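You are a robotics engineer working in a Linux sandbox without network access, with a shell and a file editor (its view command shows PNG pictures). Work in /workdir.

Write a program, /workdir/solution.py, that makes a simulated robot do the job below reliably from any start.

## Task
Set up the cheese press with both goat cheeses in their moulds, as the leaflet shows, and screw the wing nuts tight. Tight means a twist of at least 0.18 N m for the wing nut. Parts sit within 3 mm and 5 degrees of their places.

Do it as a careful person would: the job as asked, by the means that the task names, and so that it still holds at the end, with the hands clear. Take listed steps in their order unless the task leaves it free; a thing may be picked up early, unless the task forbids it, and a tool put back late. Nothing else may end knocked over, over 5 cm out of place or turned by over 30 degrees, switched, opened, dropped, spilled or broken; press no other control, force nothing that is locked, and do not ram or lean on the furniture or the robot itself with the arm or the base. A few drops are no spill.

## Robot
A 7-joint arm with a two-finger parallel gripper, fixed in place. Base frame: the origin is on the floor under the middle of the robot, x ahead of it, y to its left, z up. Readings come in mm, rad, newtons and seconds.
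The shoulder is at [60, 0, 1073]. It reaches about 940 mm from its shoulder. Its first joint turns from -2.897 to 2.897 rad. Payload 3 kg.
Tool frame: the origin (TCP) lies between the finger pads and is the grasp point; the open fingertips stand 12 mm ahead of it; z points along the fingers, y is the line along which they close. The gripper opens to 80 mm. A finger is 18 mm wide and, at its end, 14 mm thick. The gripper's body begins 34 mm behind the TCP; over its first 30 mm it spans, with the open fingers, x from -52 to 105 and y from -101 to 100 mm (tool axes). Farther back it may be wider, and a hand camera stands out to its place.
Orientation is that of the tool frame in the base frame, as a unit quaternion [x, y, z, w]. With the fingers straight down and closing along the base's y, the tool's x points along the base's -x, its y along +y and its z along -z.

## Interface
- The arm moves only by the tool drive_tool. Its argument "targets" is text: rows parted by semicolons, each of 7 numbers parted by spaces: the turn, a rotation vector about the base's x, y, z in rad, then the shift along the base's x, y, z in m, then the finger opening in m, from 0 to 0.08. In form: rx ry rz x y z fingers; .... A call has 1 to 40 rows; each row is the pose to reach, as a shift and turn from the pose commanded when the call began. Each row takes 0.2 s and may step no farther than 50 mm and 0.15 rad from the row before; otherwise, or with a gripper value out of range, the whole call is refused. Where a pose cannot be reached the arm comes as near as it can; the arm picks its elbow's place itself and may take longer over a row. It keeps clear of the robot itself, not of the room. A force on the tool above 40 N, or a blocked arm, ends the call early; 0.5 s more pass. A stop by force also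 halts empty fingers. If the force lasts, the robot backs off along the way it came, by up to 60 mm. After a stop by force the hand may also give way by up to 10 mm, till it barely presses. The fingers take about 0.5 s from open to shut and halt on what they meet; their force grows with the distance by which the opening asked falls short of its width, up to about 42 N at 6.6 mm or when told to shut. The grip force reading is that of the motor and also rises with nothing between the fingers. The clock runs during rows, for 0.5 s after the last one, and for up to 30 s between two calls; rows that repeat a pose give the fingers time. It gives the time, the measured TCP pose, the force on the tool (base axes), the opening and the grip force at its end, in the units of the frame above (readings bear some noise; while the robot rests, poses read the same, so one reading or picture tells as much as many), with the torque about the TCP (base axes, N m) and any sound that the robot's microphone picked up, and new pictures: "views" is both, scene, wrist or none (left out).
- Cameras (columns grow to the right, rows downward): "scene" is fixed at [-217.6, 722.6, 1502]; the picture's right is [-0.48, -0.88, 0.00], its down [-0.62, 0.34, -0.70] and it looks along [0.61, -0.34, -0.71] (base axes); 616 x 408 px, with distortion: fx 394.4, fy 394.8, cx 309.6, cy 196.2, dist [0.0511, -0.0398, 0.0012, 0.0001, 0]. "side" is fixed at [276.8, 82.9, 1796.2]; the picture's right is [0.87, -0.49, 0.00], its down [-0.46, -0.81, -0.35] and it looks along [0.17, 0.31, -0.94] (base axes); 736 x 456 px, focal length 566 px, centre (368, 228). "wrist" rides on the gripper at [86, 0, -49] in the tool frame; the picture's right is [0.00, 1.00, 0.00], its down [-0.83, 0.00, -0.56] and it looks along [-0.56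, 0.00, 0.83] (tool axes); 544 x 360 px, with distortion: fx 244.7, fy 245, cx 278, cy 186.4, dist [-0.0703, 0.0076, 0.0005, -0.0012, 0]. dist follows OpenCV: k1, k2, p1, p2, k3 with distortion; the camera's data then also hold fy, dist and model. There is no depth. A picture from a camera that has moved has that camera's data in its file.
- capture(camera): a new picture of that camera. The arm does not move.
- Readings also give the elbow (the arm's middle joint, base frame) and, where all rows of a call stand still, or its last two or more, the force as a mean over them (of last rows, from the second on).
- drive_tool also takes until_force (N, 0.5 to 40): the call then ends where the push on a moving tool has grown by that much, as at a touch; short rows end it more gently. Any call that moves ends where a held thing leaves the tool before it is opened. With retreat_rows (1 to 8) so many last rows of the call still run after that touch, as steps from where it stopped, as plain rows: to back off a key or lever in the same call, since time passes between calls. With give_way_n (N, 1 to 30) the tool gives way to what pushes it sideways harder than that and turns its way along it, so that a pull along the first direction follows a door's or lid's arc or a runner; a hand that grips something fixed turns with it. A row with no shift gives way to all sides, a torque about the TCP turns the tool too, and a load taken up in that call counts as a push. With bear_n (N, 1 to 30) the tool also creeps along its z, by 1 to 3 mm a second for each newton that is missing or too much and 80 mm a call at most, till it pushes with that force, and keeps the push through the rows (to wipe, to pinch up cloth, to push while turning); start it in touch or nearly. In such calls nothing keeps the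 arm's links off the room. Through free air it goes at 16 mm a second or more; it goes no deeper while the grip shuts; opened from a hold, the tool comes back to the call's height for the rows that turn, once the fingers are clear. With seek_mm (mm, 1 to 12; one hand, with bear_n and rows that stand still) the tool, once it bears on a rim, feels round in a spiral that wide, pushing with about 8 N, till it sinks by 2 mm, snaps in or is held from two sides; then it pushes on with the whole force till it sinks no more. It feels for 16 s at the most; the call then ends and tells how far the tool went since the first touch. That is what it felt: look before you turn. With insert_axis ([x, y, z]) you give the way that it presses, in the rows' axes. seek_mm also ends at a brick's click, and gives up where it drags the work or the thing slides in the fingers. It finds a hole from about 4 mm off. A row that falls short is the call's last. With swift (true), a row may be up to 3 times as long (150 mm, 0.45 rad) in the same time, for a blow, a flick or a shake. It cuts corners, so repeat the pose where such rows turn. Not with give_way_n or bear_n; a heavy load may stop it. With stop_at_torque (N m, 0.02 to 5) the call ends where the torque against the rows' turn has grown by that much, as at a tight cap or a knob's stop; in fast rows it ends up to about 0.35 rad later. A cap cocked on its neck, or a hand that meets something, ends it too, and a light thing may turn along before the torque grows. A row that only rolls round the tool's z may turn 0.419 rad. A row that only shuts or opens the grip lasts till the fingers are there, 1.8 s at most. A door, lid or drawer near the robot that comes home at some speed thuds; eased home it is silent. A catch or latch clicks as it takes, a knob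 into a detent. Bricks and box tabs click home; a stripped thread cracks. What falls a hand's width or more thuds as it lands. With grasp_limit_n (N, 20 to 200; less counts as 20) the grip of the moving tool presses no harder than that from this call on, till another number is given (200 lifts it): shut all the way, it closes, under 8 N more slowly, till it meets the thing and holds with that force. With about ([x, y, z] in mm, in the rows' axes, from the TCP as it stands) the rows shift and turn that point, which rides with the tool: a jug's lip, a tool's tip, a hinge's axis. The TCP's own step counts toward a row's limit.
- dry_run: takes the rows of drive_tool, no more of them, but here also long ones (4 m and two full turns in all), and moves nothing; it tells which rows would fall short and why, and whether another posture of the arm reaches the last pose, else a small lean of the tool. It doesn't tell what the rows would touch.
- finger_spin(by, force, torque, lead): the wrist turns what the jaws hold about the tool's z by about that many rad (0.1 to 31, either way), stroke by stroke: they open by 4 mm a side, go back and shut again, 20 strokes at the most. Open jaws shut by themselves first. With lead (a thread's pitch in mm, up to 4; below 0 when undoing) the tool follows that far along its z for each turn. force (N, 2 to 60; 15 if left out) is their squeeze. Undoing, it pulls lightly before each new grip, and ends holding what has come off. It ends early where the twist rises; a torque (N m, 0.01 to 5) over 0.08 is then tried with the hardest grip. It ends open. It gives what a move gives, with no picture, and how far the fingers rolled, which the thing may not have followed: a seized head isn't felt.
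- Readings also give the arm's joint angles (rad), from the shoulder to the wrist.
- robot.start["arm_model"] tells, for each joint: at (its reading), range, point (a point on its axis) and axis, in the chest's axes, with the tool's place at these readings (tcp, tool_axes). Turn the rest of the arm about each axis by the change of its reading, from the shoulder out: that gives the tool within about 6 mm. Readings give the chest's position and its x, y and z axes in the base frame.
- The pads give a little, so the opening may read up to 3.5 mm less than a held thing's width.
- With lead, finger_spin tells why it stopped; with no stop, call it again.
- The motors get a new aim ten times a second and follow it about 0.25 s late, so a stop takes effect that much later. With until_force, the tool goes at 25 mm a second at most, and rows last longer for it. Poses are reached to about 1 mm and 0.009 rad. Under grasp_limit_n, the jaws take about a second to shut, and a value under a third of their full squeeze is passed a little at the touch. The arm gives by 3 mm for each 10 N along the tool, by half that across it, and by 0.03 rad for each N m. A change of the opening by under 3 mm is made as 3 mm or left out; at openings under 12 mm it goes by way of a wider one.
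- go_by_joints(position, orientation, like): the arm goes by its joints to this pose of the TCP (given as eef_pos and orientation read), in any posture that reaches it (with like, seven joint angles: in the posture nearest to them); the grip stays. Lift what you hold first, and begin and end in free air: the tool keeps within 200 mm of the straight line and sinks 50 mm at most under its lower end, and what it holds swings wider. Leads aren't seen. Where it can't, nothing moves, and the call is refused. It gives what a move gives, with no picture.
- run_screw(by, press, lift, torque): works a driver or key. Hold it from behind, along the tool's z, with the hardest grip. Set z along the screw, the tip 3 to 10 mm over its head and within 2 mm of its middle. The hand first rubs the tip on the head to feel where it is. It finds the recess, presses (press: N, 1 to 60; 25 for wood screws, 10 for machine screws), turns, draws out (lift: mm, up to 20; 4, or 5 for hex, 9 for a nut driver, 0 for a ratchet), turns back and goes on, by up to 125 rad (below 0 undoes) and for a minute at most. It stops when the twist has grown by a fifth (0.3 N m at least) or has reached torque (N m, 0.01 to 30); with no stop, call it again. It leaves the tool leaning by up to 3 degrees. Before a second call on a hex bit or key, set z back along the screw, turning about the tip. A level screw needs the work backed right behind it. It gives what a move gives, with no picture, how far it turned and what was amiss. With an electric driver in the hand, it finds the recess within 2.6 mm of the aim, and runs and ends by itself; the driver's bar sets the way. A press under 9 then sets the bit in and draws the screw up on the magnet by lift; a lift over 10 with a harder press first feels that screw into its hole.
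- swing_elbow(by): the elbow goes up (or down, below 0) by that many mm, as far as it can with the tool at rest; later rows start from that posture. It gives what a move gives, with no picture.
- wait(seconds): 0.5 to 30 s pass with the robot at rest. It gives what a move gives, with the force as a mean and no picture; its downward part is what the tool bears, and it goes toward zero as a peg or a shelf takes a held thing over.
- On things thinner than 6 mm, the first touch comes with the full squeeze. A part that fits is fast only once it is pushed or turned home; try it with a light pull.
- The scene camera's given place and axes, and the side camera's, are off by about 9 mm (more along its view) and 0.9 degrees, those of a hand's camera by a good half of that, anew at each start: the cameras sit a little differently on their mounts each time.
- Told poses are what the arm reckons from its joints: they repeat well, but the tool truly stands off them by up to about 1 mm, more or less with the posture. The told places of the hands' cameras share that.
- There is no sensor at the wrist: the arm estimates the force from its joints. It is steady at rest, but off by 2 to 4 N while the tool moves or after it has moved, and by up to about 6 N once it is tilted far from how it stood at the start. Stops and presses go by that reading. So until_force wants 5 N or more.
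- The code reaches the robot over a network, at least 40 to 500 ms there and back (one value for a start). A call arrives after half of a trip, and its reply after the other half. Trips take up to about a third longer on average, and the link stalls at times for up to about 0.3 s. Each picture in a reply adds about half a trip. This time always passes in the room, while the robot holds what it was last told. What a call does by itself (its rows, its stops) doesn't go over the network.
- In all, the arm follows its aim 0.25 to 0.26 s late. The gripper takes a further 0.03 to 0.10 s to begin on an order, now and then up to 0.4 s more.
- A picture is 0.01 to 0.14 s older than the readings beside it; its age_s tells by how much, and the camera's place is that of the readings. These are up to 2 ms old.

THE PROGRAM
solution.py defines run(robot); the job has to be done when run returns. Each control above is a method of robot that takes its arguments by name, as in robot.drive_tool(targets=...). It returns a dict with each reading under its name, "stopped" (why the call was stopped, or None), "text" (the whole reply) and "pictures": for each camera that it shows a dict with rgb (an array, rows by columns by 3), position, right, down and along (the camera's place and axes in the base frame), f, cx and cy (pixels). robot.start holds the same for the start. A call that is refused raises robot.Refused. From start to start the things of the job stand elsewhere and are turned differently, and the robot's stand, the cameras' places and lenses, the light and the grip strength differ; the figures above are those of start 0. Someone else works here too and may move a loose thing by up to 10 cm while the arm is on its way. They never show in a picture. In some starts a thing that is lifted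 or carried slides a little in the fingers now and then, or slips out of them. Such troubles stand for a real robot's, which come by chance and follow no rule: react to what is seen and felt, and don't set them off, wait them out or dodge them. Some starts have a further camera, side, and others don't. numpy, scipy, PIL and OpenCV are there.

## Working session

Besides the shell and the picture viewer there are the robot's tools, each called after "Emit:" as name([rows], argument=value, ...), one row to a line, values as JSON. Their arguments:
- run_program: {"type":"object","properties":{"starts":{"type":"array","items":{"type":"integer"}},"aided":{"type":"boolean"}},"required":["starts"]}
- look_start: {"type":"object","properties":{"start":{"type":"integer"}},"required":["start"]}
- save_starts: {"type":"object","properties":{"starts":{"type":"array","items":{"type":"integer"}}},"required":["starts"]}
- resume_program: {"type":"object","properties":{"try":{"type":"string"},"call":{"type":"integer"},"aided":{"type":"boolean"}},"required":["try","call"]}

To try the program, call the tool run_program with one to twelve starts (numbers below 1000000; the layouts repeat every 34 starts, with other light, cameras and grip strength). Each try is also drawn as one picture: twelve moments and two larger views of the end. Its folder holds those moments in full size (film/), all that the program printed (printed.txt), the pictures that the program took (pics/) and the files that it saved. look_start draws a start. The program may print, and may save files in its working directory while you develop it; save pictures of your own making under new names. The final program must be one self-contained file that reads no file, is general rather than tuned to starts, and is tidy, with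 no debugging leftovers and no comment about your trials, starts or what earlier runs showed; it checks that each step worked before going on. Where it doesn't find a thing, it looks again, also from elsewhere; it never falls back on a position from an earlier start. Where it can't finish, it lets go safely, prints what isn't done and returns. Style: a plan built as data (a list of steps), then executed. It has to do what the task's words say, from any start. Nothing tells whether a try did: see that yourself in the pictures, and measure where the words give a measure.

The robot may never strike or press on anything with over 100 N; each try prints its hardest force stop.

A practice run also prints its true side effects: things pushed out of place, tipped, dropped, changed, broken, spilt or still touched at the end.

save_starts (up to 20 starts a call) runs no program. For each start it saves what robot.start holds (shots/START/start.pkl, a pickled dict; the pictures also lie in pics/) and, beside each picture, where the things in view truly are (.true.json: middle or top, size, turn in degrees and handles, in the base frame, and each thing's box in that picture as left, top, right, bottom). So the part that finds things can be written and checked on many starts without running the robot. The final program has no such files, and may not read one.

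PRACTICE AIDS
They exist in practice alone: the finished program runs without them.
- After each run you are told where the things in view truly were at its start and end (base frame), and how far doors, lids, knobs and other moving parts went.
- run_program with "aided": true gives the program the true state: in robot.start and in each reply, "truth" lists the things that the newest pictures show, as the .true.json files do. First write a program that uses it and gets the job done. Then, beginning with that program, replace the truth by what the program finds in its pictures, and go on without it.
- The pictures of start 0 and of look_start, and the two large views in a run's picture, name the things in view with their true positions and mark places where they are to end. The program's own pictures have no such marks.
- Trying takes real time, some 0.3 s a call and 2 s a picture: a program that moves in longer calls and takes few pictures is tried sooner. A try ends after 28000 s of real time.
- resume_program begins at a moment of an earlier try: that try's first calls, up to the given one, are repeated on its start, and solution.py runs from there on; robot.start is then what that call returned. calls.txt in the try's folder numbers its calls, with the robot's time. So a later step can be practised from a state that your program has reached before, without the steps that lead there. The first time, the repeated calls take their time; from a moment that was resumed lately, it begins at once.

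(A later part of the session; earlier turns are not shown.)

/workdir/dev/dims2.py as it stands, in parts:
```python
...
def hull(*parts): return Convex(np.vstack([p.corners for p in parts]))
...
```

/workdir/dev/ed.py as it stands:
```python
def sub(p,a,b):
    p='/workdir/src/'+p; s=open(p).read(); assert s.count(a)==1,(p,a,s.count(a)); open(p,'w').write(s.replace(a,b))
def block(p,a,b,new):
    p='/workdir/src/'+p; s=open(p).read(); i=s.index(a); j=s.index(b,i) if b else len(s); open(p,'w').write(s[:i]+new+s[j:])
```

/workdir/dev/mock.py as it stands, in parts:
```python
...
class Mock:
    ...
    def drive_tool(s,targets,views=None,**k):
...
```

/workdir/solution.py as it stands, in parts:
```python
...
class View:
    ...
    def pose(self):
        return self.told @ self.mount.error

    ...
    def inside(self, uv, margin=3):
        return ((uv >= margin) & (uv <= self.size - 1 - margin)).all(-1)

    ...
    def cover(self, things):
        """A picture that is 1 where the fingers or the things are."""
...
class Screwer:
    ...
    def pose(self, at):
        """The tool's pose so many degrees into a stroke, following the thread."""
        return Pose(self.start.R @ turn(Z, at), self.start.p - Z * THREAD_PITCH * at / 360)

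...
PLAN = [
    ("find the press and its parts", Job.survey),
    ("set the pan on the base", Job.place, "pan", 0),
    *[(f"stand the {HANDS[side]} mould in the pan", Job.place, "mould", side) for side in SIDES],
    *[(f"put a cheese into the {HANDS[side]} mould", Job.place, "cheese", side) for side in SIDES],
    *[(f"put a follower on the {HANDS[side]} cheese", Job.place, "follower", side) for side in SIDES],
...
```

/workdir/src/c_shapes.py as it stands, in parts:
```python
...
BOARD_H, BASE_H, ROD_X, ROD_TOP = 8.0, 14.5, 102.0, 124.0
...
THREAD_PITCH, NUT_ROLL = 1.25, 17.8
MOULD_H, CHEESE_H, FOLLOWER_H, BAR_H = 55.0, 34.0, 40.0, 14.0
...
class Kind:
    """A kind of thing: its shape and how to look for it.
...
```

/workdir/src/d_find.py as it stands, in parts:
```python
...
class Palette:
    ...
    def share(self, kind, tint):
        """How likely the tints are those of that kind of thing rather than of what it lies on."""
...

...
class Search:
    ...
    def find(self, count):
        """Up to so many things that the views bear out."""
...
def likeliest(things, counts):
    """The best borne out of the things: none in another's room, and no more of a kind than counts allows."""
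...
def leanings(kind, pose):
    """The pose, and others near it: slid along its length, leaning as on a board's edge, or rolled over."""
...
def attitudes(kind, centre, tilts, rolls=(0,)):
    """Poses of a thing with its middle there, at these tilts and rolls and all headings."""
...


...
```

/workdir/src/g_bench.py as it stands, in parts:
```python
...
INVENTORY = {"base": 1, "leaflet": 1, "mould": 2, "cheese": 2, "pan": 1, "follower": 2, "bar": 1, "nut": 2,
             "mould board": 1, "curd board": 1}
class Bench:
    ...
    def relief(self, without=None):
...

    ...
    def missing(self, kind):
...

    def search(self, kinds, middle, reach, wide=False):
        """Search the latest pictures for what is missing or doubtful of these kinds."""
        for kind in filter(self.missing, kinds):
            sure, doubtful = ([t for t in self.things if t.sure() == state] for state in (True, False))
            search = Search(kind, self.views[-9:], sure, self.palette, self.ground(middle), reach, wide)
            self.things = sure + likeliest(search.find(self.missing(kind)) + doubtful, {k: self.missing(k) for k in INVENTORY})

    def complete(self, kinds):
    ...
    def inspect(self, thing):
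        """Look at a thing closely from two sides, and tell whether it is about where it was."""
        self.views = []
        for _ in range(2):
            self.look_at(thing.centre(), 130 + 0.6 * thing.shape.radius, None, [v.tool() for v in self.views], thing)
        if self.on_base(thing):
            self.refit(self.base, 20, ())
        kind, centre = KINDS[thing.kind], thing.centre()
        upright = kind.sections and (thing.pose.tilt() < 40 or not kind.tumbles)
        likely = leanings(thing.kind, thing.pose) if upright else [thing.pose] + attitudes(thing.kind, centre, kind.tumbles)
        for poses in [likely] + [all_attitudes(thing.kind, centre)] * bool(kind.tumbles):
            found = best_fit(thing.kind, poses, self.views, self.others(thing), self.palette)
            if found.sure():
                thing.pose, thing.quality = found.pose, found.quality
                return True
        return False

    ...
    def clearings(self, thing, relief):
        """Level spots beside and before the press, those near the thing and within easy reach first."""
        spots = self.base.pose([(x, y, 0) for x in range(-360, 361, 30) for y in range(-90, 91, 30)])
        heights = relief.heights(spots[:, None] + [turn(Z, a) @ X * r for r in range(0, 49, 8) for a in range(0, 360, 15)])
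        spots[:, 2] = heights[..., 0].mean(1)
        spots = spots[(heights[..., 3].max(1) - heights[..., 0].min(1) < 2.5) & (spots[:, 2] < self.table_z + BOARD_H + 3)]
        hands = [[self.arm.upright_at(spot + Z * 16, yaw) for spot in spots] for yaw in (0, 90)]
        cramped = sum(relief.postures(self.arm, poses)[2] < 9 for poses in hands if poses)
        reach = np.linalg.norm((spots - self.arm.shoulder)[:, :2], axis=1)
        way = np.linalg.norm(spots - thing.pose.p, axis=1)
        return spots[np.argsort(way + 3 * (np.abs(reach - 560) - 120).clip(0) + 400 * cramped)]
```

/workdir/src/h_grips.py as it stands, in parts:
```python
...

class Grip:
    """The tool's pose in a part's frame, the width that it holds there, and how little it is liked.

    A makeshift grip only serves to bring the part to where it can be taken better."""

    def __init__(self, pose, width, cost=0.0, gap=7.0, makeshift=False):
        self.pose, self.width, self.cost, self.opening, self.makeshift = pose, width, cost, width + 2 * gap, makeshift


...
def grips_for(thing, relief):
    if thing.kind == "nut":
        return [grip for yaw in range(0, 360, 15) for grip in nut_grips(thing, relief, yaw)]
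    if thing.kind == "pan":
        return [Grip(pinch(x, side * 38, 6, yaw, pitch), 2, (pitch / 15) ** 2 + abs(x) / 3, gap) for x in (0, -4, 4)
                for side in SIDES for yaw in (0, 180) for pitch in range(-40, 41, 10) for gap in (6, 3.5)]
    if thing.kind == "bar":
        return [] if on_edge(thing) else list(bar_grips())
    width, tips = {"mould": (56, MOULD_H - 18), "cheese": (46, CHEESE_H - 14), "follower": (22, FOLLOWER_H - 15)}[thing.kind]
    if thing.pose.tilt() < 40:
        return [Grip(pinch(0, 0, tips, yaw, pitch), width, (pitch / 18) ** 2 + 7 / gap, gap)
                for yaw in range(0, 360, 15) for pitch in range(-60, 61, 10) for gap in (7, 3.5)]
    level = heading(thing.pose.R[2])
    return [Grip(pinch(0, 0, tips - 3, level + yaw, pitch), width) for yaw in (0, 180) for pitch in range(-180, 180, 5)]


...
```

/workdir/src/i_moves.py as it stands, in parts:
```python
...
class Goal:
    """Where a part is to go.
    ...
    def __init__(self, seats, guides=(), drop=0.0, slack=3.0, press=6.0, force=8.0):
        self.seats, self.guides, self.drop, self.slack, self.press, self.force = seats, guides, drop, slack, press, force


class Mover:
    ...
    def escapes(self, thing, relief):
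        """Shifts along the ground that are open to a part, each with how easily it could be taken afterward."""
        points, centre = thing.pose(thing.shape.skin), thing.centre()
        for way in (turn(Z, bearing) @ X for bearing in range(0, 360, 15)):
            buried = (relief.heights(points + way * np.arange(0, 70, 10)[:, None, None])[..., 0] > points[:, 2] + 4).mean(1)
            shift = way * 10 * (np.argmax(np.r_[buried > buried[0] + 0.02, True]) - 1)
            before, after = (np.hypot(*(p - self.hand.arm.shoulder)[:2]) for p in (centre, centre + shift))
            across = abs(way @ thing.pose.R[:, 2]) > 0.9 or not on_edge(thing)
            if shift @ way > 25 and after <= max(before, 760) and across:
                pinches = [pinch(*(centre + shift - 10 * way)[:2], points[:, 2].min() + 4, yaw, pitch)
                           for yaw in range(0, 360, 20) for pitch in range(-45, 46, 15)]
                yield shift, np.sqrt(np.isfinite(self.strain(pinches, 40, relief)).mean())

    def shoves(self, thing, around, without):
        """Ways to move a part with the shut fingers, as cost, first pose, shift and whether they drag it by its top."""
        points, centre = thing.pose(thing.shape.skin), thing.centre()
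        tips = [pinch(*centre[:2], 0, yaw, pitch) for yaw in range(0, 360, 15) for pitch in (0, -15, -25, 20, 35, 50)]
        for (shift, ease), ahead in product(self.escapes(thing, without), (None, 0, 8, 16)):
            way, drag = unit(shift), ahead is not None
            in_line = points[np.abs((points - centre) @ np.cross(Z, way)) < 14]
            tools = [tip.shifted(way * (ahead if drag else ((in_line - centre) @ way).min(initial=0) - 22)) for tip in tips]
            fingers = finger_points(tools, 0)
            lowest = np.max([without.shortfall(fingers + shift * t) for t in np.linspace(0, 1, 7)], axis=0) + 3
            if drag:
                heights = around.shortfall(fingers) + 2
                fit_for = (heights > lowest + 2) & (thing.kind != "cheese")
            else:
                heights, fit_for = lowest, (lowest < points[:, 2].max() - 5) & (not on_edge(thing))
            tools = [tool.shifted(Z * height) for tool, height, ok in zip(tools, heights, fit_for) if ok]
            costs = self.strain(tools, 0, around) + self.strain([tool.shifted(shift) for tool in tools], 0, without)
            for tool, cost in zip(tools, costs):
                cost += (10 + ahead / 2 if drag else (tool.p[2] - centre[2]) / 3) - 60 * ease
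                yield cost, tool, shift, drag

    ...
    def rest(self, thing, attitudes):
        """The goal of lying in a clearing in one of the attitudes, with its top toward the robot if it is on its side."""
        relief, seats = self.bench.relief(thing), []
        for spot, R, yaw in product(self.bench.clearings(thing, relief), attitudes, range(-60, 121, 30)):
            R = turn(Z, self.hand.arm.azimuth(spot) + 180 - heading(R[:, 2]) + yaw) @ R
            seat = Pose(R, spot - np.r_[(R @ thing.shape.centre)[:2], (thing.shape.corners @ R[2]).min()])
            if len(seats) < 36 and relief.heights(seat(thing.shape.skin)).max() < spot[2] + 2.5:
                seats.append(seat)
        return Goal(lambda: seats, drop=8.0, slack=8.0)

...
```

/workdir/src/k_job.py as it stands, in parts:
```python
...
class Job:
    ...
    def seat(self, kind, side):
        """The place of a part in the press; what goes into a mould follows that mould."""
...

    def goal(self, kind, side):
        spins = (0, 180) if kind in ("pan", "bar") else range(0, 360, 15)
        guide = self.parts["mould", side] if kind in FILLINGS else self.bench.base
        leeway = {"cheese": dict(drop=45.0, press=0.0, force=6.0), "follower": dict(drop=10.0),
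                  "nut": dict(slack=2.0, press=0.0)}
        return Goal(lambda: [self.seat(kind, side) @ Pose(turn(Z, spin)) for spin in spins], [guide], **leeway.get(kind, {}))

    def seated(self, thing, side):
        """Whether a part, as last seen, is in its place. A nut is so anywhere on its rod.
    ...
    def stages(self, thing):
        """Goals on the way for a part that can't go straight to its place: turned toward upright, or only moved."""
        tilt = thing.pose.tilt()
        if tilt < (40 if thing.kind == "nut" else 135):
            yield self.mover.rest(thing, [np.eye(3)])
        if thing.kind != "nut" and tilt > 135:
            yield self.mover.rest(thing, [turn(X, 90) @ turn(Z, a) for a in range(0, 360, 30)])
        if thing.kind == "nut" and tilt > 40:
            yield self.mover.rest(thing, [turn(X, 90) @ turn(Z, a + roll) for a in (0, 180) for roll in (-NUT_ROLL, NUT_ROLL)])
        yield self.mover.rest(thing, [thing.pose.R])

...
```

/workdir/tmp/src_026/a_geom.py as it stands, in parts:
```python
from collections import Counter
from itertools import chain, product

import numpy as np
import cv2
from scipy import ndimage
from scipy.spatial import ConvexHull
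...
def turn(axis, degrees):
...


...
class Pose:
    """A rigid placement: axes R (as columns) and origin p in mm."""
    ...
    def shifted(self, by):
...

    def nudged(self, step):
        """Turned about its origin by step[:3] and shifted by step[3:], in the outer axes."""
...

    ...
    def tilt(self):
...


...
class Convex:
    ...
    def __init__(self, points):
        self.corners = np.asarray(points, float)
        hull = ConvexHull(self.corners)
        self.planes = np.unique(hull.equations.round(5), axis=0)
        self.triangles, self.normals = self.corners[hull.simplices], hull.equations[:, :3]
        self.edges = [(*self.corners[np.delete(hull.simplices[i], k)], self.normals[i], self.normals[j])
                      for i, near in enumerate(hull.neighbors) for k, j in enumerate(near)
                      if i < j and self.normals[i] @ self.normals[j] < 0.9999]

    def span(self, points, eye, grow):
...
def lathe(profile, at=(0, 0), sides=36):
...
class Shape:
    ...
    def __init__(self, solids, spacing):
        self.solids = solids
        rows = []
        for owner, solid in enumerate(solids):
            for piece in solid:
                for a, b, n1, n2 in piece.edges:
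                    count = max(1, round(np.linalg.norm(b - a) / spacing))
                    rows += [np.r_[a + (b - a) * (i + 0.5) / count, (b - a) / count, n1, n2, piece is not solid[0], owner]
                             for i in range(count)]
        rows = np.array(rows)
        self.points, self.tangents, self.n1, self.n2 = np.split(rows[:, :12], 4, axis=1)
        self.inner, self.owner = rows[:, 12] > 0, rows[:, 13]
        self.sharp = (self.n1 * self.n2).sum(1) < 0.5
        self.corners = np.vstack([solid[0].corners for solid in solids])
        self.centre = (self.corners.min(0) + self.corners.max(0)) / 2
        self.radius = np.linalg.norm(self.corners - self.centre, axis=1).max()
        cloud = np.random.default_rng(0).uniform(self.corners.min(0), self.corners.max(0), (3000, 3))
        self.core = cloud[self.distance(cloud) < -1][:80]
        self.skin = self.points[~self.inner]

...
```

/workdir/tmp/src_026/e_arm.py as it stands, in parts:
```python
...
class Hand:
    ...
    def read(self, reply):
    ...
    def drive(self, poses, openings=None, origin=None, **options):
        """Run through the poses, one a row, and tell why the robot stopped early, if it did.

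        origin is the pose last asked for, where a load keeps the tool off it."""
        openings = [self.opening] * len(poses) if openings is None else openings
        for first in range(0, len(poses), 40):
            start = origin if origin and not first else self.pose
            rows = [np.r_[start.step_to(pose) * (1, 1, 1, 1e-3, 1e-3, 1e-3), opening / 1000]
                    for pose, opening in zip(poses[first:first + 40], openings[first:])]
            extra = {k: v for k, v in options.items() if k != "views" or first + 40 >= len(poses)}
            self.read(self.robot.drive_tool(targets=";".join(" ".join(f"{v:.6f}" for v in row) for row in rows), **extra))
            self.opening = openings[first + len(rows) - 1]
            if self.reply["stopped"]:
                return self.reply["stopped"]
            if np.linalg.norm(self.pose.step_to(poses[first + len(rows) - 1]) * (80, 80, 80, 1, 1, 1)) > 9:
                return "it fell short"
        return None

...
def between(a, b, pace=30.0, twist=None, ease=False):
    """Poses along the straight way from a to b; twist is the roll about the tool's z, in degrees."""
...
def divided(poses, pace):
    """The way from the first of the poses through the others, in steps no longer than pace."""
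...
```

```bash
cd /workdir && cat src/c_shapes.py src/d_find.py src/f_room.py
```

```text
# ---------------------------------------------------------------- the kit, in mm

TABLE_Z, LOOSE_HEIGHT, LEAFLET_H = 740.0, 70.0, 266.0
BOARD_H, BASE_H, ROD_X, ROD_TOP = 8.0, 14.5, 102.0, 124.0
FLOOR_H, SEAT_X = 2.7, 42.0
THREAD_PITCH, NUT_ROLL = 1.25, 17.8
MOULD_H, CHEESE_H, FOLLOWER_H, BAR_H = 55.0, 34.0, 40.0, 14.0
SIDES = (-1, 1)
REVERSIBLE = ("cheese", "bar")
WING = [(9, 2.5), (17.2, 5.3), (23, 15), (22, 23.2), (15.2, 24), (9, 14.5)]


def base_solids():
    plate = Convex(np.vstack([box((-120, 120), (-55, 55), (2.5, BASE_H - 2)).corners,
                              box((-118, 118), (-53, 53), (0.5, BASE_H)).corners]))
    rods = [lathe([(3.9, BASE_H), (3.9, ROD_TOP - 2), (2.6, ROD_TOP - 0.5)], (s * ROD_X, 0), 12) for s in SIDES]
    pegs = [lathe([(4, BASE_H), (4, BASE_H + 3.5), (1, BASE_H + 7.5)], (a * x, b * y), 8)
            for a in SIDES for b in SIDES for x, y in ((88, 22), (55, 44))]
    return [[piece] for piece in [plate] + rods + pegs]


class Kind:
    """A kind of thing: its shape and how to look for it.

    levels: heights over the table at which it stands; sections: heights of its telling cross-sections;
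    yaws: its headings; tumbles: the tilts at which it may lie when it is not upright."""

    def __init__(self, solids, spacing, levels=(0, BOARD_H), sections=(), yaws=(0,), tumbles=()):
        self.shape = Shape(solids, spacing)
        self.levels, self.sections, self.yaws, self.tumbles = levels, sections, yaws, tumbles
        self.flat = len(levels) == 1


KINDS = {
    "finger": Kind([[box((-9, 9), (0, 14), (-8, 12))],
                    [Convex([(x, y, z) for x in (-10.5, 10.5)
                             for y, z in ((4, -8), (16, -8), (26, -30), (26, -42), (0, -42), (0, -30))])]], 5),
    "base": Kind(base_solids(), 4, (0,), (11,), range(0, 180, 5)),
    "leaflet": Kind([[Convex([(x, y, z) for x in (-210, 210)
                              for y, z in ((0, 1.5), (3, 0), (146, LEAFLET_H), (149, LEAFLET_H - 1.5))])]],
                    12, (0,), (3, 25, 60), range(-45, 46, 3)),
    "mould board": Kind([[box((-130, 130), (-125, 125), (0, BOARD_H))]]
                        + [[box((s * 70 - 5, s * 70 + 5), (75, 115), (BOARD_H, 16))] for s in SIDES],
                        6, (0,), (7,), range(-44, 45, 4)),
    "curd board": Kind([[box((-95, 95), (-115, 115), (0, BOARD_H))]], 6, (0,), (7,), range(-44, 45, 4)),
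    "pan": Kind([[slab(166, 78, 0, 18, 4), slab(162, 74, FLOOR_H, 18, 2)]]
                + [[cylinder(31.2, FLOOR_H, 10, (s * SEAT_X, 0)), lathe([(30.2, FLOOR_H), (30.9, 10)], (s * SEAT_X, 0))]
                   for s in SIDES], 4, sections=(17,), yaws=range(0, 180, 6)),
    "mould": Kind([[lathe([(26.5, 0), (28.1, 2), (28.1, MOULD_H)]), cylinder(25, 4.5, MOULD_H)]],
                  4, sections=(54,), tumbles=(90,)),
    "cheese": Kind([[lathe([(20, 0), (22.1, 0.9), (23, 3), (23, CHEESE_H - 3), (22.1, CHEESE_H - 0.9), (20, CHEESE_H)])]],
                   4, sections=(31,), tumbles=(90,)),
    "bar": Kind([[box((-118, 118), (-15, 15), (0, BAR_H))]
                 + [cylinder(4.75, 0, BAR_H, (s * ROD_X, 0), 16) for s in SIDES]],
                4, (0, BOARD_H, 16), (13,), range(0, 180, 4)),
    "follower": Kind([[lathe([(22.8, 0), (24.1, 1.8), (24.1, 9.3)])],
                      [lathe([(11, 9.3), (11, FOLLOWER_H - 1.5), (9.5, FOLLOWER_H)], sides=24)]],
                     3, sections=(8, 38), tumbles=(112,)),
    "nut": Kind([[cylinder(9.4, 0, 13.2, sides=20), cylinder(4.4, 0, 13.2, sides=12)]]
                + [[Convex([(s * x, y, z) for x, z in WING for y in (-1.9, 1.9)])] for s in SIDES],
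                2, tumbles=(0, 90, 125, 165)),
}


# ---------------------------------------------------------------- finding things

class Palette:
    """The colours of the materials, as mean and spread of the tint, taken relative to the green of the base."""
    TINTS = {
        "table": ((0.71, 0.213, 0.22), (0.07, 0.02, 0.2)),
        "base": ((0.02, 0.0, 0.0), (0.16, 0.07, 0.4)),
        "board": ((0.03, 0.223, 0.0), (0.06, 0.02, 0.25)),
        "leaflet": ((0.29, 0.227, 0.6), (0.06, 0.025, 0.22)),
        "pan": ((0.235, 0.243, 0.2), (0.055, 0.02, 0.35)),
        "mould": ((0.165, 0.235, 0.4), (0.055, 0.02, 0.4)),
        "cheese": ((0.39, 0.206, 0.68), (0.085, 0.022, 0.27)),
        "follower": ((0.78, 0.221, 0.4), (0.1, 0.02, 0.24)),
        "bar": ((0.87, 0.246, 0.05), (0.09, 0.022, 0.24)),
        "nut": ((1.25, 0.04, 0.0), (0.3, 0.09, 0.5)),
    }

    def __init__(self):
        self.green, self.tints = np.array([-0.28, -0.245, 4.67]), dict(self.TINTS)

    def adapt(self, base, views):
        """Take the light's colour from the base, and the table's colour from the strip before it."""
        def tint(xs, ys, z):
            points = base.pose([(x, y, z) for x in np.linspace(*xs, 15) for y in np.linspace(*ys, 6)])
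            return np.median(np.vstack([sample(v.tint, v.project(points[v.unobstructed(points)])) for v in views]), 0)
        self.green = tint((-80, 80), (-40, 40), BASE_H)
        self.tints["table"] = (tint((-250, 250), (-170, -100), 0) - self.green, self.TINTS["table"][1])

    def share(self, kind, tint):
        """How likely the tints are those of that kind of thing rather than of what it lies on."""
        def closeness(name):
            mean, spread = self.tints[name]
            return np.exp(-0.5 * np.square((tint - np.float32(self.green + mean)) / np.float32(spread)).sum(-1))
        material = kind.split()[-1]
        return closeness(material) / (sum(closeness(name) for name in {material, "table", "board"}) + 0.04)

    def match(self, thing, views, others):
        """The mean share of the thing's own colour over what the views show of it."""
        points = thing.pose(thing.shape.core)
        others = [o for o in others if o is not thing]
        tints = [sample(v.tint, v.project(points[v.unobstructed(points, others)])) for v in views]
        shares = self.share(thing.kind, np.vstack(tints + [np.zeros((0, 3))]))
        return shares.mean() if len(shares) else 0.0


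class Search:
    """Looks for one kind of thing within reach (along x and y) of a pose on the table.

    A wide search also looks on top of and among the other things, and for any attitude."""
    CELL = 3.0

    def __init__(self, kind, views, others, palette, middle, reach, wide=False):
        self.kind, self.views, self.others, self.palette, self.middle = kind, views, list(others), palette, middle
        self.grid = np.moveaxis(np.mgrid[-reach[0]:reach[0]:self.CELL, -reach[1]:reach[1]:self.CELL, :1], 0, -1)[:, :, 0]
        hiding = [o for o in others if (o.kind in (kind, "leaflet") if wide else "board" not in o.kind or "board" in kind)]
        frees = [1.0 - view.cover(hiding) for view in views]
        self.votes = [np.float32(np.dstack([palette.share(kind, v.tint) * free, free])) for v, free in zip(views, frees)]
        self.guesses = [self.anywhere] if wide else ([self.upright] * bool(KINDS[kind].sections)
                                                     + [self.tumbled] * bool(KINDS[kind].tumbles))

    def overhead(self, z):
        """What the views agree on at that height: the share of the colour, and the edges' doubled direction."""
        total = np.zeros(self.grid.shape[:2] + (4,), np.float32)
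        points = self.middle(self.grid + Z * z)
        for view, vote in zip(self.views, self.votes):
            uv = view.project(points)
            seen, shades = sample(vote, uv) * view.inside(uv)[..., None], sample(view.shades, uv)
            gx, gy = (cv2.Scharr(shades, cv2.CV_32F, *d, scale=1 / 32) for d in ((0, 1), (1, 0)))
            xx, yy, xy = (cv2.transform(a * b, np.ones((1, 3))) for a, b in ((gx, gx), (gy, gy), (gx, gy)))
            gain = seen[..., 1] / (xx + yy + 0.05 ** 2)
            total += np.dstack([seen, (xx - yy) * gain, 2 * xy * gain])
        return [total[..., i] / (total[..., 1] + 0.5) for i in (0, 2, 3)]

    def peaks(self, score, least):
        found = np.argwhere((score == cv2.dilate(score, np.ones((9, 9)))) & (score > max(least, 0.12 * score.max())))
        return sorted(map(tuple, found), key=lambda peak: -score[peak])[:6]

    def upright(self):
        """Groups of poses to start from, around the places where the shape's cross-sections match."""
        kind = KINDS[self.kind]
        half = int(min(kind.shape.radius * 1.2 + 15, 230) / self.CELL)
        patch = np.moveaxis(np.mgrid[-half:half + 1, -half:half + 1, :1], 0, -1).reshape(-1, 3) * self.CELL
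        scores = np.zeros((len(kind.levels), len(kind.yaws)) + self.grid.shape[:2], np.float32)
        for z in kind.sections:
            layers = [self.overhead(level + z) for level in kind.levels]
            section = np.float32(kind.shape.distance(patch + Z * z)).reshape(2 * half + 1, -1)
            for i, yaw in enumerate(kind.yaws):
                distance = cv2.warpAffine(section, cv2.getRotationMatrix2D((half, half), yaw, 1), section.shape,
                                          borderValue=99)
                nx, ny = np.gradient(distance.clip(None, 20), self.CELL)
                inside, ring = distance < self.CELL / 2, (distance > 4) & (distance < 14)
                band = np.exp(-0.5 * (distance / 2.5) ** 2)
                band /= (band * (nx * nx + ny * ny)).sum()
                kernels = inside / inside.sum() - 0.5 * ring / ring.sum(), band * (nx * nx - ny * ny), band * 2 * nx * ny
                for j, layer in enumerate(layers):
                    colour, a, b = (cv2.filter2D(image, -1, kernel, borderType=cv2.BORDER_CONSTANT)
                                    for image, kernel in zip(layer, kernels))
                    scores[j, i] += colour.clip(0) * (a + b + 0.03).clip(0)
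        for x, y in self.peaks(scores.max((0, 1)), 0.01):
            j, i = np.unravel_index(scores[..., x, y].argmax(), scores.shape[:2])
            poses = [self.middle @ Pose(turn(Z, kind.yaws[i]), self.grid[x, y] + Z * level) for level in kind.levels]
            yield leanings(self.kind, poses.pop(j)) + poses, max(5, kind.shape.radius / 22)

    def tumbled(self):
        """Groups of poses to start from, as the thing may lie on level ground, around the patches of its colour."""
        shape = KINDS[self.kind].shape
        height = BOARD_H / 2 + 0.4 * shape.radius
        patches = cv2.GaussianBlur(self.overhead(height)[0], (0, 0), 0.45 * shape.radius / self.CELL)
        for peak in self.peaks(patches, 0.12):
            yield attitudes(self.kind, self.middle(self.grid[peak] + Z * height), KINDS[self.kind].tumbles), 9

    def anywhere(self):
        """Groups of poses to start from, in all attitudes, around the clouds of the thing's colour in space."""
        shape, heights = KINDS[self.kind].shape, np.arange(6.0, 140, 6)
        shares = ndimage.gaussian_filter(np.stack([self.overhead(z)[0] for z in heights], -1), (1, 1, 0.5))
        points = self.middle(self.grid[:, :, None] + Z * heights[:, None])
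        lit = shares > max(0.2, 0.55 * shares.max())
        for other in self.others:
            lit[lit] = other.shape.distance(other.pose.inv()(points[lit]), True) > 2
        clouds = ndimage.label(lit)[0]
        for label, _ in Counter(clouds[lit]).most_common(4):
            cloud = points[clouds == label]
            centre = np.average(cloud, 0, shares[clouds == label] ** 3)
            if KINDS[self.kind].tumbles:
                yield all_attitudes(self.kind, centre), 9
            else:
                along = np.linalg.svd(cloud - centre, full_matrices=False)[2][0]
                R = turn(Z, heading(along)) @ turn(Y, angle(along, Z) - 90)
                yield leanings(self.kind, Pose(R, centre - R @ shape.centre)), 12

    def find(self, count):
        """Up to so many things that the views bear out."""
        shape, found = KINDS[self.kind].shape, []
        for poses, reach in chain(*(guess() for guess in self.guesses)):
            if all(np.linalg.norm(t.centre() - poses[0](shape.centre)) > 0.7 * shape.radius for t in found if t.sure()):
                thing = best_fit(self.kind, poses, self.views, self.others, self.palette, reach)
                if thing.quality > 0.3 and not thing.clashes(self.others):
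                    found = likeliest(found + [thing], {self.kind: count})
            if len(found) == count and found[-1].sure():
                break
        return found


def likeliest(things, counts):
    """The best borne out of the things: none in another's room, and no more of a kind than counts allows."""
    kept = []
    for thing in sorted(things, key=lambda t: -t.quality):
        if sum(t.kind == thing.kind for t in kept) < counts[thing.kind] and not thing.clashes(kept):
            kept.append(thing)
    return kept


def leanings(kind, pose):
    """The pose, and others near it: slid along its length, leaning as on a board's edge, or rolled over."""
    length, width, height = KINDS[kind].shape.corners.max(0)
    top, middle = Pose(p=Z * height), Pose(p=Z * height / 2)
    slides = [Pose(p=X * k * length / 14) for k in (-3, -2, -1, 1, 2, 3) if length > 90]
    leans = [top @ Pose(turn(X, 220 * i / width) @ turn(Y, 260 * j / length)) @ top.inv()
             for i in range(-2, 3) for j in range(-2, 3) if 0 < i * i + j * j < 8 and not KINDS[kind].flat]
    rolled = [pose.shifted(Z * rise) @ middle @ Pose(turn(X, roll)) @ middle.inv()
              for roll in range(45, 136, 15) for rise in (-8, 4, 12) if kind == "bar"]
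    return [pose] + [pose @ change for change in slides + leans] + rolled


def attitudes(kind, centre, tilts, rolls=(0,)):
    """Poses of a thing with its middle there, at these tilts and rolls and all headings."""
    turns = [turn(Z, yaw) @ turn(X, tilt) @ turn(Z, roll) for tilt in tilts
             for yaw, roll in (product(range(0, 360, 30), rolls) if tilt % 180 else product(range(0, 180, 30), [0]))]
    return [Pose(R, centre - R @ KINDS[kind].shape.centre) for R in turns]


def all_attitudes(kind, centre):
    return attitudes(kind, centre, range(0, 181, 30), range(0, 180, 45 if kind == "nut" else 180))


def best_views(thing, views, count=5):
    """The views that show most of the thing, from nearest."""
    points = thing.pose(thing.shape.core)
    worth = [v.unobstructed(points).mean() / np.linalg.norm(v.pose().p - thing.centre()) for v in views]
    return [views[i] for i in np.argsort(worth)[::-1][:count] if worth[i] > 0.25 * max(worth)]


def best_fit(kind, poses, views, others, palette, reach=5):
    """The thing, fitted from each of the poses, at the one whose edges and colour the views bear out best."""
    trials = [Thing(kind, pose) for pose in poses]
    views = best_views(trials[0], views)
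    for reaches, keep in (((reach, 0.75 * reach, 3.5), 6), ((3.5, 3, 2, 1.4, 1, 1), 1)):
        for thing in trials:
            fit([thing], views, others, reaches)
            thing.quality = support(thing, views, others)[0] * min(1, palette.match(thing, views, others) / 0.5) ** 0.5
        trials = sorted(trials, key=lambda thing: -thing.quality)[:keep]
    best = trials[0]
    if kind in REVERSIBLE and best.pose.tilt() > 90:
        best.pose = best.pose @ Pose(turn(X, 180), 2 * best.shape.centre)
    return best


# ---------------------------------------------------------------- keeping clear

def shell(front, back, spacing):
    """Points on the skin of a block between two rectangles, each given as (x0, x1, y0, y1, z)."""
    front, back = np.array(front, float), np.array(back, float)
    depths = np.linspace(0, 1, int(abs(back[4] - front[4]) / spacing) + 2)
    points = []
    for t in depths:
        x0, x1, y0, y1, z = front + (back - front) * t
        points += [(x, y, z) for x in np.linspace(x0, x1, int((x1 - x0) / spacing) + 2)
                   for y in np.linspace(y0, y1, int((y1 - y0) / spacing) + 2)
                   if t in (0, 1) or x in (x0, x1) or y in (y0, y1)]
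    return np.array(points)


FINGER_SKIN = np.vstack([shell((-9, 9, 0, 14, 12), (-9, 9, 0, 15, -6), 5),
                         shell((-10, 10, 4, 16, -8), (-10.5, 10.5, 2, 26, -34), 8)])
BODY_SKIN = np.vstack([shell((-20, 20, -101, 101, -34), (-31, 31, -102, 102, -100), 11),
                       shell((-52, -20, -17, 17, -40), (-52, -20, -17, 17, -85), 11),
                       shell((-34, 34, -102, 102, -105), (-45, 45, -95, 95, -150), 25),
                       shell((-45, 45, -45, 45, -105), (-55, 55, -55, 55, -260), 30),
                       NOMINAL_MOUNT(shell((-14, 14, -14, 14, 1), (-14, 14, -14, 14, -27), 10)),
                       np.linspace((86, 0, -58), (30, 0, -88), 8)])
BALL = unit(np.array([(x, y, z) for x in (-1, 0, 1) for y in (-1, 0, 1) for z in (-1, 0) if x or y or z], float))


def placed(points, poses):
    return points @ np.array([pose.R.T for pose in poses]) + np.array([pose.p for pose in poses])[:, None]


def column(body, pose, xy, grow):
    """The heights at which upright lines through xy enter and leave a convex body."""
    normals = body.planes[:, :3] @ pose.R.T
    rest = xy @ normals[:, :2].T + (body.planes[:, 3] - normals @ pose.p - grow)
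    level = -rest / np.where(np.abs(normals[:, 2]) < 1e-6, 1e-6, normals[:, 2])
    roof = normals[:, 2] > -1e-6
    return level[..., ~roof].max(-1), level[..., roof].min(-1)


def finger_points(poses, opening):
    """Points on both fingers at each pose, for one opening or one for each."""
    skin = FINGER_SKIN + Y * np.reshape(opening, (-1, 1, 1)) / 2
    return placed(np.concatenate([skin, skin * (1, -1, 1)], 1), poses)


class Relief:
    """The height of everything on the table. What is clear of it may also rise or sink there straight.

    unknown is how high things may stand that are not among those given."""
    CELL = 1.5
    MARGINS = np.array([0, 1.5, 3, 4.5, 6, 9, 12, 18])

    def __init__(self, things, table_z, unknown=0.0):
        self.table_z = table_z
        corners = np.vstack([[(600, 0, 0)]] + [t.pose(t.shape.corners) for t in things])[:, :2]
        self.origin = corners.min(0) - 30
        top = np.full(((corners.max(0) + 30 - self.origin) / self.CELL).astype(int), table_z + unknown, np.float32)
        for thing in things:
            for body, *hollows in thing.shape.solids:
                cells = ((thing.pose(body.corners)[:, :2] - self.origin) / self.CELL).astype(int)
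                window = tuple(slice(a, b + 2) for a, b in zip(cells.min(0), cells.max(0)))
                xy = np.moveaxis(np.mgrid[window], 0, -1) * self.CELL + self.origin
                low, high = column(body, thing.pose, xy, 0.3)
                for hollow in hollows:
                    floor, roof = column(hollow, thing.pose, xy, 0.3)
                    high = np.where((roof >= high - 0.01) & (hollow.distance(
                        thing.pose.inv()(np.dstack([xy, high - 3]))) < -0.5), floor, high)
                top[window] = np.maximum(top[window], np.where(high > low, high - 0.3, 0))
        discs = [cv2.getStructuringElement(cv2.MORPH_ELLIPSE, (2 * round(m / self.CELL) + 1,) * 2) for m in self.MARGINS]
        self.tops = np.stack([cv2.dilate(top, disc) for disc in discs], -1)

    def heights(self, points):
        cells = np.rint((points[..., :2] - self.origin) / self.CELL).astype(int).clip(0, np.array(self.tops.shape[:2]) - 1)
        return self.tops[cells[..., 0], cells[..., 1]]

    def room(self, points, above=np.inf):
        """For each set of points, the widest margin that it keeps (-1 if none); upward, no more than above."""
        gaps = (points[..., 2:] - self.heights(points)).min(-2)
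        return np.r_[-1, self.MARGINS][(gaps >= np.minimum(self.MARGINS, above).clip(0.7)).sum(-1)]

    def finger_room(self, poses, opening, above=1.0):
        return self.room(finger_points(poses, opening), above)

    def shortfall(self, points, margin=1):
        """For each set of points, how far it must rise to just touch the heights widened by MARGINS[margin]."""
        return (self.heights(points)[..., margin] - points[..., 2]).max(-1)

    def arm_room(self, arm, poses, joints):
        """The margin that the hand's body and the forearm keep at each pose."""
        points = arm.chain(joints)[3]
        links = [points[:, 4:5] + (points[:, 3:4] - points[:, 4:5]) * t + BALL * 85 for t in (0, 0.3, 0.6)]
        return self.room(np.concatenate([placed(BODY_SKIN, poses)] + links, 1))

    def postures(self, arm, poses):
        """Joint angles for the poses, their distance from the stops, and the margin that the arm keeps."""
        joints, slack = arm.solve(poses)
        return joints, slack, self.arm_room(arm, poses, joints)


def route(hand, goal, relief, load=None, pace=38.0):
    """Poses that take the tool up, across and down to the goal, clear of everything; load: points it carries.

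    Where it has to, the way across bows sideways, or the tool banks to keep the wrist from going straight."""
    here, arm = hand.pose, hand.arm
    change = np.degrees(arm.solve([goal])[0][0] - hand.joints)
    twist = change[6] - change[0] - change[2]
    inward = unit((arm.shoulder - (here.p + goal.p) / 2) * (1, 1, 0))
    lowest = max(here.p[2], goal.p[2])
    far = np.linalg.norm((goal.p - here.p)[:2]) > 100
    detours = [(0, 0, 0), (80, 0, 0), (160, 0, 0), (-100, 0, 0), (0, 0.6, 0), (0, -0.6, 0), (0, 0, 170), (0, 0, -170)]
    ways = product((0, 15, 30, 50, 75, 100, 130, 170, 230, 300), detours)
    for rise, (bow, bank, roll) in sorted(ways, key=lambda way: way[0] + np.abs(way[1]) @ (0.5, 80, 0.2)):
        top, over = (pose.shifted(Z * (lowest + rise - pose.p[2])) for pose in (here, goal))
        across = between(top, over, pace, twist + roll, ease=True)
        swell = np.sin(np.linspace(0, np.pi, len(across) + 1)[1:])
        across = divided([top] + [pose.nudged(np.r_[inward * bank, inward * bow] * s) for pose, s in zip(across, swell)], 48)
        fine = divided([top] + across, 13)
        points = finger_points(fine, hand.opening)
        if load is not None:
            points = np.concatenate([points, placed(load, fine)], 1)
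        if relief.room(points).min() < 12 or (far and points[..., 2].min() < relief.table_z + LOOSE_HEIGHT):
            continue
        up, down = (between(a, b, pace, ease=True) if abs(a.p[2] - b.p[2]) > 1 else [] for a, b in ((here, top), (over, goal)))
        joints = arm.follow(hand.joints, up + fine + down)
        if joints is not None and relief.arm_room(arm, fine, joints[len(up):][:len(fine)]).min() >= 12:
            return up + across + down
    return None


def leaning(arm, target, yaw, lean):
    """The tool's axes over the target, with the fingers tipped away from the robot by lean."""
    return turn(Z, arm.azimuth(target)) @ turn(Y, -lean) @ turn(Z, yaw) @ DOWN


def viewpoint(arm, target, distance, yaw, lean):
    """The tool pose that aims the camera at the target."""
    R = leaning(arm, target, yaw, lean)
    return Pose(R, target - R @ NOMINAL_MOUNT(Z * distance))
```

```bash
cd /workdir && awk 'length>120 {print FILENAME":"FNR": "length}' src/*.py; python3 -m pyflakes --version 2>/dev/null; cat dev/full.py; cat dev/sum.py; cat cover.sh
```

```text
src/a_geom.py:120: 122
src/c_shapes.py:53: 122
src/d_find.py:56: 121
src/d_find.py:57: 123
src/d_find.py:59: 121
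src/d_find.py:96: 121
src/e_arm.py:118: 122
src/f_room.py:71: 121
src/f_room.py:75: 123
src/f_room.py:118: 125
src/f_room.py:125: 127
src/g_bench.py:120: 127
src/g_bench.py:161: 124
src/g_bench.py:199: 123
src/g_bench.py:201: 123
src/h_grips.py:28: 125
src/i_moves.py:12: 121
src/i_moves.py:71: 124
src/i_moves.py:87: 124
src/i_moves.py:123: 122
src/k_job.py:35: 125
src/k_job.py:74: 127

_run=run
def run(robot):
    rec=Rec(robot); jobs=[]
    init=Job.__init__
    def keep(s,r): init(s,r); jobs.append(s)
    Job.__init__=keep
    g=guarded
    def traced(robot,what,action,*a):
        log('STEP',what,'call',rec.n)
        if jobs[0].bench.base and not jobs[0].mover.held: save_state(rec,jobs[0],str(rec.n),step=what)
        return g(robot,what,action,*a)
    globals()['guarded']=traced
    try: _run(rec)
    except Exception:
        import traceback; print(traceback.format_exc()[-900:])
    log('END',[(t['name'][-4:],t['centre'],t['tilt']) for t in rec.truth]); rec.save()
# summary of runs: python3 dev/sum.py 024
import sys,glob,re,pickle,numpy as np
for d in sorted(glob.glob(f'/workdir/runs/{sys.argv[1]}_start*'),key=lambda d:int(d.split('start')[1])):
    if len(sys.argv)>2 and d.split('start')[1] not in sys.argv[2:]: continue
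    P=open(d+'/printed.txt').read().strip().split('\n')
    try: L=open(d+'/log.txt').read()
    except Exception: L=''
    print('==',d.split('/')[-1],'calls',L.count(' #'),'40N',L.count('limit at 40'),'short',L.count('SHORT'),'cheese g',re.findall(r'drive 4  t\d+.* w4[3-6]\.\d g([0-9.]+)',L)[:4],'twists',re.findall(r'twist of ([0-9.]+)','\n'.join(P)),'DONE' if 'is set up' in P[-1] else 'NOT DONE')
    for l in P:
        if 'took a twist' not in l and 'is set up' not in l: print('    ',l.replace('Trying to ','').replace('; the commanded pose is now the measured one','')[:150])
#!/bin/bash
cd /workdir; export OMP_NUM_THREADS=1 OPENBLAS_NUM_THREADS=1; (python3 dev/cover.py 4 6 11 13 18 19 20 > tmp/c1.txt 2>&1 & python3 dev/cover.py 26 29 31 33 7 8 9 > tmp/c2.txt 2>&1; wait); cat tmp/c1.txt tmp/c2.txt
```

```bash
cd /workdir && cp -r src tmp/src_030 && python3 - <<'E'
import sys; sys.path.insert(0,'dev')
from ed import *
sub('a_geom.py','''from collections import Counter
from itertools import chain, product

import numpy as np
import cv2
from scipy''','''"""Sets up the cheese press: pan, two moulds, two cheeses, two followers and the bar, then two wing nuts, screwed tight.

Things are found by fitting their shapes to the edges in the hand camera's pictures. Lengths are in mm, angles in
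degrees unless they are the arm's joints. The steps of the job are listed in PLAN, at the end.
"""
from collections import Counter
from itertools import chain, product

import cv2
import numpy as np
from scipy''')
sub('a_geom.py','''                    rows += [np.r_[a + (b - a) * (i + 0.5) / count, (b - a) / count, n1, n2, piece is not solid[0], owner]
                             for i in range(count)]
''','''                    step, inner = (b - a) / count, piece is not solid[0]
                    rows += [np.r_[a + step * (i + 0.5), step, n1, n2, inner, owner] for i in range(count)]
''')
sub('c_shapes.py','''    "cheese": Kind([[lathe([(20, 0), (22.1, 0.9), (23, 3), (23, CHEESE_H - 3), (22.1, CHEESE_H - 0.9), (20, CHEESE_H)])]],
                   4, sections=(31,), tumbles=(90,)),
''','''    "cheese": Kind([[lathe([(radius, z) for radius, inset in ((20, 0), (22.1, 0.9), (23, 3))
                            for z in (inset, CHEESE_H - inset)])]], 4, sections=(31,), tumbles=(90,)),
''')
sub('d_find.py','''        self.grid = np.moveaxis(np.mgrid[-reach[0]:reach[0]:self.CELL, -reach[1]:reach[1]:self.CELL, :1], 0, -1)[:, :, 0]
        hiding = [o for o in others if (o.kind in (kind, "leaflet") if wide else "board" not in o.kind or "board" in kind)]
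        frees = [1.0 - view.cover(hiding) for view in views]
        self.votes = [np.float32(np.dstack([palette.share(kind, v.tint) * free, free])) for v, free in zip(views, frees)]
''','''        cells = np.mgrid[-reach[0]:reach[0]:self.CELL, -reach[1]:reach[1]:self.CELL, :1]
        self.grid = np.moveaxis(cells, 0, -1)[:, :, 0]
        hiding = [other for other in others
                  if (other.kind in (kind, "leaflet") if wide else "board" not in other.kind or "board" in kind)]
        frees = [1.0 - view.cover(hiding) for view in views]
        self.votes = [np.float32(np.dstack([palette.share(kind, view.tint) * free, free]))
                      for view, free in zip(views, frees)]
''')
sub('d_find.py','''                kernels = inside / inside.sum() - 0.5 * ring / ring.sum(), band * (nx * nx - ny * ny), band * 2 * nx * ny
''','''                filling = inside / inside.sum() - 0.5 * ring / ring.sum()
                kernels = filling, band * (nx * nx - ny * ny), band * 2 * nx * ny
''')
sub('e_arm.py','''            extra = {k: v for k, v in options.items() if k != "views" or first + 40 >= len(poses)}
            self.read(self.robot.drive_tool(targets=";".join(" ".join(f"{v:.6f}" for v in row) for row in rows), **extra))
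''','''            targets = ";".join(" ".join(f"{value:.6f}" for value in row) for row in rows)
            extra = {name: value for name, value in options.items() if name != "views" or first + 40 >= len(poses)}
            self.read(self.robot.drive_tool(targets=targets, **extra))
''')
sub('f_room.py','''        discs = [cv2.getStructuringElement(cv2.MORPH_ELLIPSE, (2 * round(m / self.CELL) + 1,) * 2) for m in self.MARGINS]
''','''        discs = [cv2.getStructuringElement(cv2.MORPH_ELLIPSE, (2 * round(margin / self.CELL) + 1,) * 2)
                 for margin in self.MARGINS]
''')
sub('f_room.py','''        cells = np.rint((points[..., :2] - self.origin) / self.CELL).astype(int).clip(0, np.array(self.tops.shape[:2]) - 1)
''','''        cells = np.rint((points[..., :2] - self.origin) / self.CELL).astype(int)
        cells = cells.clip(0, np.array(self.tops.shape[:2]) - 1)
''')
sub('f_room.py','''        across = divided([top] + [pose.nudged(np.r_[inward * bank, inward * bow] * s) for pose, s in zip(across, swell)], 48)
''','''        bowed = [pose.nudged(np.r_[inward * bank, inward * bow] * share) for pose, share in zip(across, swell)]
        across = divided([top] + bowed, 48)
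''')
sub('f_room.py','''        up, down = (between(a, b, pace, ease=True) if abs(a.p[2] - b.p[2]) > 1 else [] for a, b in ((here, top), (over, goal)))
''','''        up, down = (between(a, b, pace, ease=True) if abs(a.p[2] - b.p[2]) > 1 else []
                    for a, b in ((here, top), (over, goal)))
''')
sub('g_bench.py','''            self.things = sure + likeliest(search.find(self.missing(kind)) + doubtful, {k: self.missing(k) for k in INVENTORY})
''','''            wanted = {other: self.missing(other) for other in INVENTORY}
            self.things = sure + likeliest(search.find(wanted[kind]) + doubtful, wanted)
''')
sub('g_bench.py','''        upright = kind.sections and (thing.pose.tilt() < 40 or not kind.tumbles)
        likely = leanings(thing.kind, thing.pose) if upright else [thing.pose] + attitudes(thing.kind, centre, kind.tumbles)
''','''        if kind.sections and (thing.pose.tilt() < 40 or not kind.tumbles):
            likely = leanings(thing.kind, thing.pose)
        else:
            likely = [thing.pose] + attitudes(thing.kind, centre, kind.tumbles)
''')
sub('g_bench.py','''        heights = relief.heights(spots[:, None] + [turn(Z, a) @ X * r for r in range(0, 49, 8) for a in range(0, 360, 15)])
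        spots[:, 2] = heights[..., 0].mean(1)
        spots = spots[(heights[..., 3].max(1) - heights[..., 0].min(1) < 2.5) & (spots[:, 2] < self.table_z + BOARD_H + 3)]
''','''        disc = [turn(Z, bearing) @ X * radius for radius in range(0, 49, 8) for bearing in range(0, 360, 15)]
        heights = relief.heights(spots[:, None] + disc)
        spots[:, 2] = heights[..., 0].mean(1)
        level = heights[..., 3].max(1) - heights[..., 0].min(1) < 2.5
        spots = spots[level & (spots[:, 2] < self.table_z + BOARD_H + 3)]
''')
sub('h_grips.py','''    width, tips = {"mould": (56, MOULD_H - 18), "cheese": (46, CHEESE_H - 14), "follower": (22, FOLLOWER_H - 15)}[thing.kind]
''','''    width, tips = ROUND_HOLDS[thing.kind]
''')
sub('h_grips.py','''class Grip:
''','''# the width of a round part where it is held, and the height of the fingertips over its foot
ROUND_HOLDS = {"mould": (56, MOULD_H - 18), "cheese": (46, CHEESE_H - 14), "follower": (22, FOLLOWER_H - 15)}


class Grip:
''')
sub('i_moves.py','''        self.seats, self.guides, self.drop, self.slack, self.press, self.force = seats, guides, drop, slack, press, force
''','''        self.seats, self.guides = seats, guides
        self.drop, self.slack, self.press, self.force = drop, slack, press, force
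''')
sub('i_moves.py','''            buried = (relief.heights(points + way * np.arange(0, 70, 10)[:, None, None])[..., 0] > points[:, 2] + 4).mean(1)
''','''            ground = relief.heights(points + way * np.arange(0, 70, 10)[:, None, None])[..., 0]
            buried = (ground > points[:, 2] + 4).mean(1)
''')
sub('i_moves.py','''            tools = [tip.shifted(way * (ahead if drag else ((in_line - centre) @ way).min(initial=0) - 22)) for tip in tips]
''','''            behind = ((in_line - centre) @ way).min(initial=0) - 22
            tools = [tip.shifted(way * (ahead if drag else behind)) for tip in tips]
''')
sub('i_moves.py','''        """The goal of lying in a clearing in one of the attitudes, with its top toward the robot if it is on its side."""
''','''        """The goal of lying in a clearing in one of the attitudes; on its side, with its top toward the robot."""
''')
sub('k_job.py','''        return Goal(lambda: [self.seat(kind, side) @ Pose(turn(Z, spin)) for spin in spins], [guide], **leeway.get(kind, {}))
''','''        return Goal(lambda: [self.seat(kind, side) @ Pose(turn(Z, spin)) for spin in spins], [guide],
                    **leeway.get(kind, {}))
''')
sub('k_job.py','''            yield self.mover.rest(thing, [turn(X, 90) @ turn(Z, a + roll) for a in (0, 180) for roll in (-NUT_ROLL, NUT_ROLL)])
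''','''            rolls = (-NUT_ROLL, NUT_ROLL, 180 - NUT_ROLL, 180 + NUT_ROLL)
            yield self.mover.rest(thing, [turn(X, 90) @ turn(Z, roll) for roll in rolls])
''')
E
awk 'length>120 {print FILENAME":"FNR": "length}' src/*.py; ./build.sh; python3 -m pyflakes solution.py 2>&1 | head; python3 - <<'E'
import ast,re,collections
s=open('/workdir/solution.py').read()
t=ast.parse(s)
names=[n.name for n in ast.walk(t) if isinstance(n,(ast.FunctionDef,ast.ClassDef))]
for n in ast.walk(t):
    if isinstance(n,ast.Name) and isinstance(n.ctx,ast.Store) and n.id.isupper(): names.append(n.id)
    if isinstance(n,ast.Attribute) and isinstance(n.ctx,ast.Store): names.append(n.attr)
for n in set(names):
    if len(re.findall(r'\b'+n+r'\b',s))<2 and not n.startswith('__'): print('unused',n)
E
./mkfull.sh
```

```text
python3.13: No module named pyflakes
unused triangles
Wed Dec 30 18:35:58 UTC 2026
```

```bash
cd /workdir && grep -n triangles -r dev tmp/*.py | grep -v main.py | head; python3 - <<'E'
import sys; sys.path.insert(0,'dev')
from ed import *
sub('a_geom.py','''        self.triangles, self.normals = self.corners[hull.simplices], hull.equations[:, :3]
        self.edges = [(*self.corners[np.delete(hull.simplices[i], k)], self.normals[i], self.normals[j])
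                      for i, near in enumerate(hull.neighbors) for k, j in enumerate(near)
                      if i < j and self.normals[i] @ self.normals[j] < 0.9999]
''','''        normals = hull.equations[:, :3]
        self.edges = [(*self.corners[np.delete(hull.simplices[i], k)], normals[i], normals[j])
                      for i, near in enumerate(hull.neighbors) for k, j in enumerate(near)
                      if i < j and normals[i] @ normals[j] < 0.9999]
''')
E
grep -n "\.normals" src/*.py; cat dev/mock.py | head -60
```

```text
tmp/col.py:4:    T=np.vstack([s[0].triangles for s in sh.solids]); N=np.vstack([s[0].normals for s in sh.solids])
src/b_view.py:133:        self.normals = unit(tangents[:, ::-1] * (1, -1))
src/b_view.py:143:        normals = self.normals[:, None]
src/b_view.py:156:        push = np.c_[self.normals, -(self.normals * q[:, :2]).sum(1) / q[:, 2]] * self.view.focal[0] / q[:, 2:]
# kinematic mock: runs the program's logic with perfect knowledge and blank pictures
import sys,pickle,os,time,numpy as np
os.chdir('/workdir/tmp'); sys.path.insert(0,'/workdir')
import solution as S
from solution import Pose,Rotation,Z,X,Y,turn
class Mock:
    class Refused(Exception): pass
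    def __init__(s,start,now=None):
        s.start=now or start; s.arm=S.Kinematics(start); r=s.start; s.pose=Pose(Rotation.from_quat(r['orientation']).as_matrix(),r['eef_pos']); s.w=80.; s.t=0; s.block=0; s.worst=9; s.q=np.array(r['joint angles'])
        s.pic=dict(pickle.load(open('/workdir/shots/0/start.pkl','rb'))['pictures']['wrist']); s.pic['rgb']=s.pic['rgb']*0+128; s.pics=0
    def reply(s,views=None,stopped=None):
        q,sl=s.q[None],s.arm.slack(s.q[None]); r={'time_s':s.t,'eef_pos':list(s.pose.p),'orientation':list(Rotation.from_matrix(s.pose.R).as_quat()),'grip_width':s.w,'gripper_force':10*(s.block>0),'wrist_force':[0,0,0],'moment':[0,0,0.5*(s.block==18)],'joint angles':list(q[0]),'stopped':stopped,'text':'','pictures':{}}
        if sl[0]<0: print('UNREACHABLE',s.pose.p)
        if views:
            c=s.pose@S.NOMINAL_MOUNT; s.pics+=1; r['pictures']['wrist']=dict(s.pic,position=c.p,right=c.R[:,0],down=c.R[:,1],along=c.R[:,2])
        return r
    def capture(s,camera): return s.reply(camera)
    def swing_elbow(s,by): s.q=s.arm.solve([s.pose])[0][0]; return s.reply()
    def wait(s,seconds): s.t+=seconds; return s.reply()
    def drive_tool(s,targets,views=None,**k):
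        rows=np.array([r.split() for r in targets.split(';')],float); assert len(rows)<=40; prev=s.pose
        for r in rows:
            p=s.pose.nudged(r[:6]*(1,1,1,1e3,1e3,1e3)); d=prev.step_to(p); a=np.linalg.norm(d[:3]); roll=abs(d[:3]@p.R[:,2])>0.999*a
            assert np.linalg.norm(d[3:])<=50 and a<=(0.419 if roll else 0.15) and 0<=r[6]<=.08,(d,r); tr=s.arm.follow(s.q,S.between(prev,p,13)); prev=p
            if tr is None: print('FELL SHORT',p.p.round(),s.q.round(2)); s.q=s.arm.solve([p])[0][0]
            else: s.q=tr[-1]
        if k.get('until_force')==6 and len(rows)>3 and not s.block: p=p.shifted(Z*5)
        s.pose=p; s.w=max(rows[-1,6]*1000,s.block); s.t+=.2*len(rows)+.8
        if rows[-1,6]*1000>s.block+3: s.block=0
        return s.reply(views)
def stub(robot):
    S.support=lambda *a,**k:(0.8,1000.); S.fit=lambda *a,**k:None; S.Palette.match=lambda *a:1.0
    sq=S.Mover.__dict__.get('_sq') or S.Mover.squeeze; S.Mover._sq=sq
    def squeeze(self,kind,width): robot.block=max(width-1,2); self.hand.grip(0)
    def close(self): self.idle_twists.append(0); robot.block=18; self.hand.grip(0)
    S.Screwer.close=close
    S.Mover.squeeze=squeeze
if __name__=='__main__':
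    tape=pickle.load(open(sys.argv[1]+'/tape.pkl','rb')); n=int(sys.argv[2])
    robot=Mock(pickle.load(open('/workdir/shots/0/start.pkl','rb')),[r for a,k,r in tape][n]); stub(robot); t=time.time(); S.run(robot); print('mock done',robot.t,robot.pics,time.time()-t)
```

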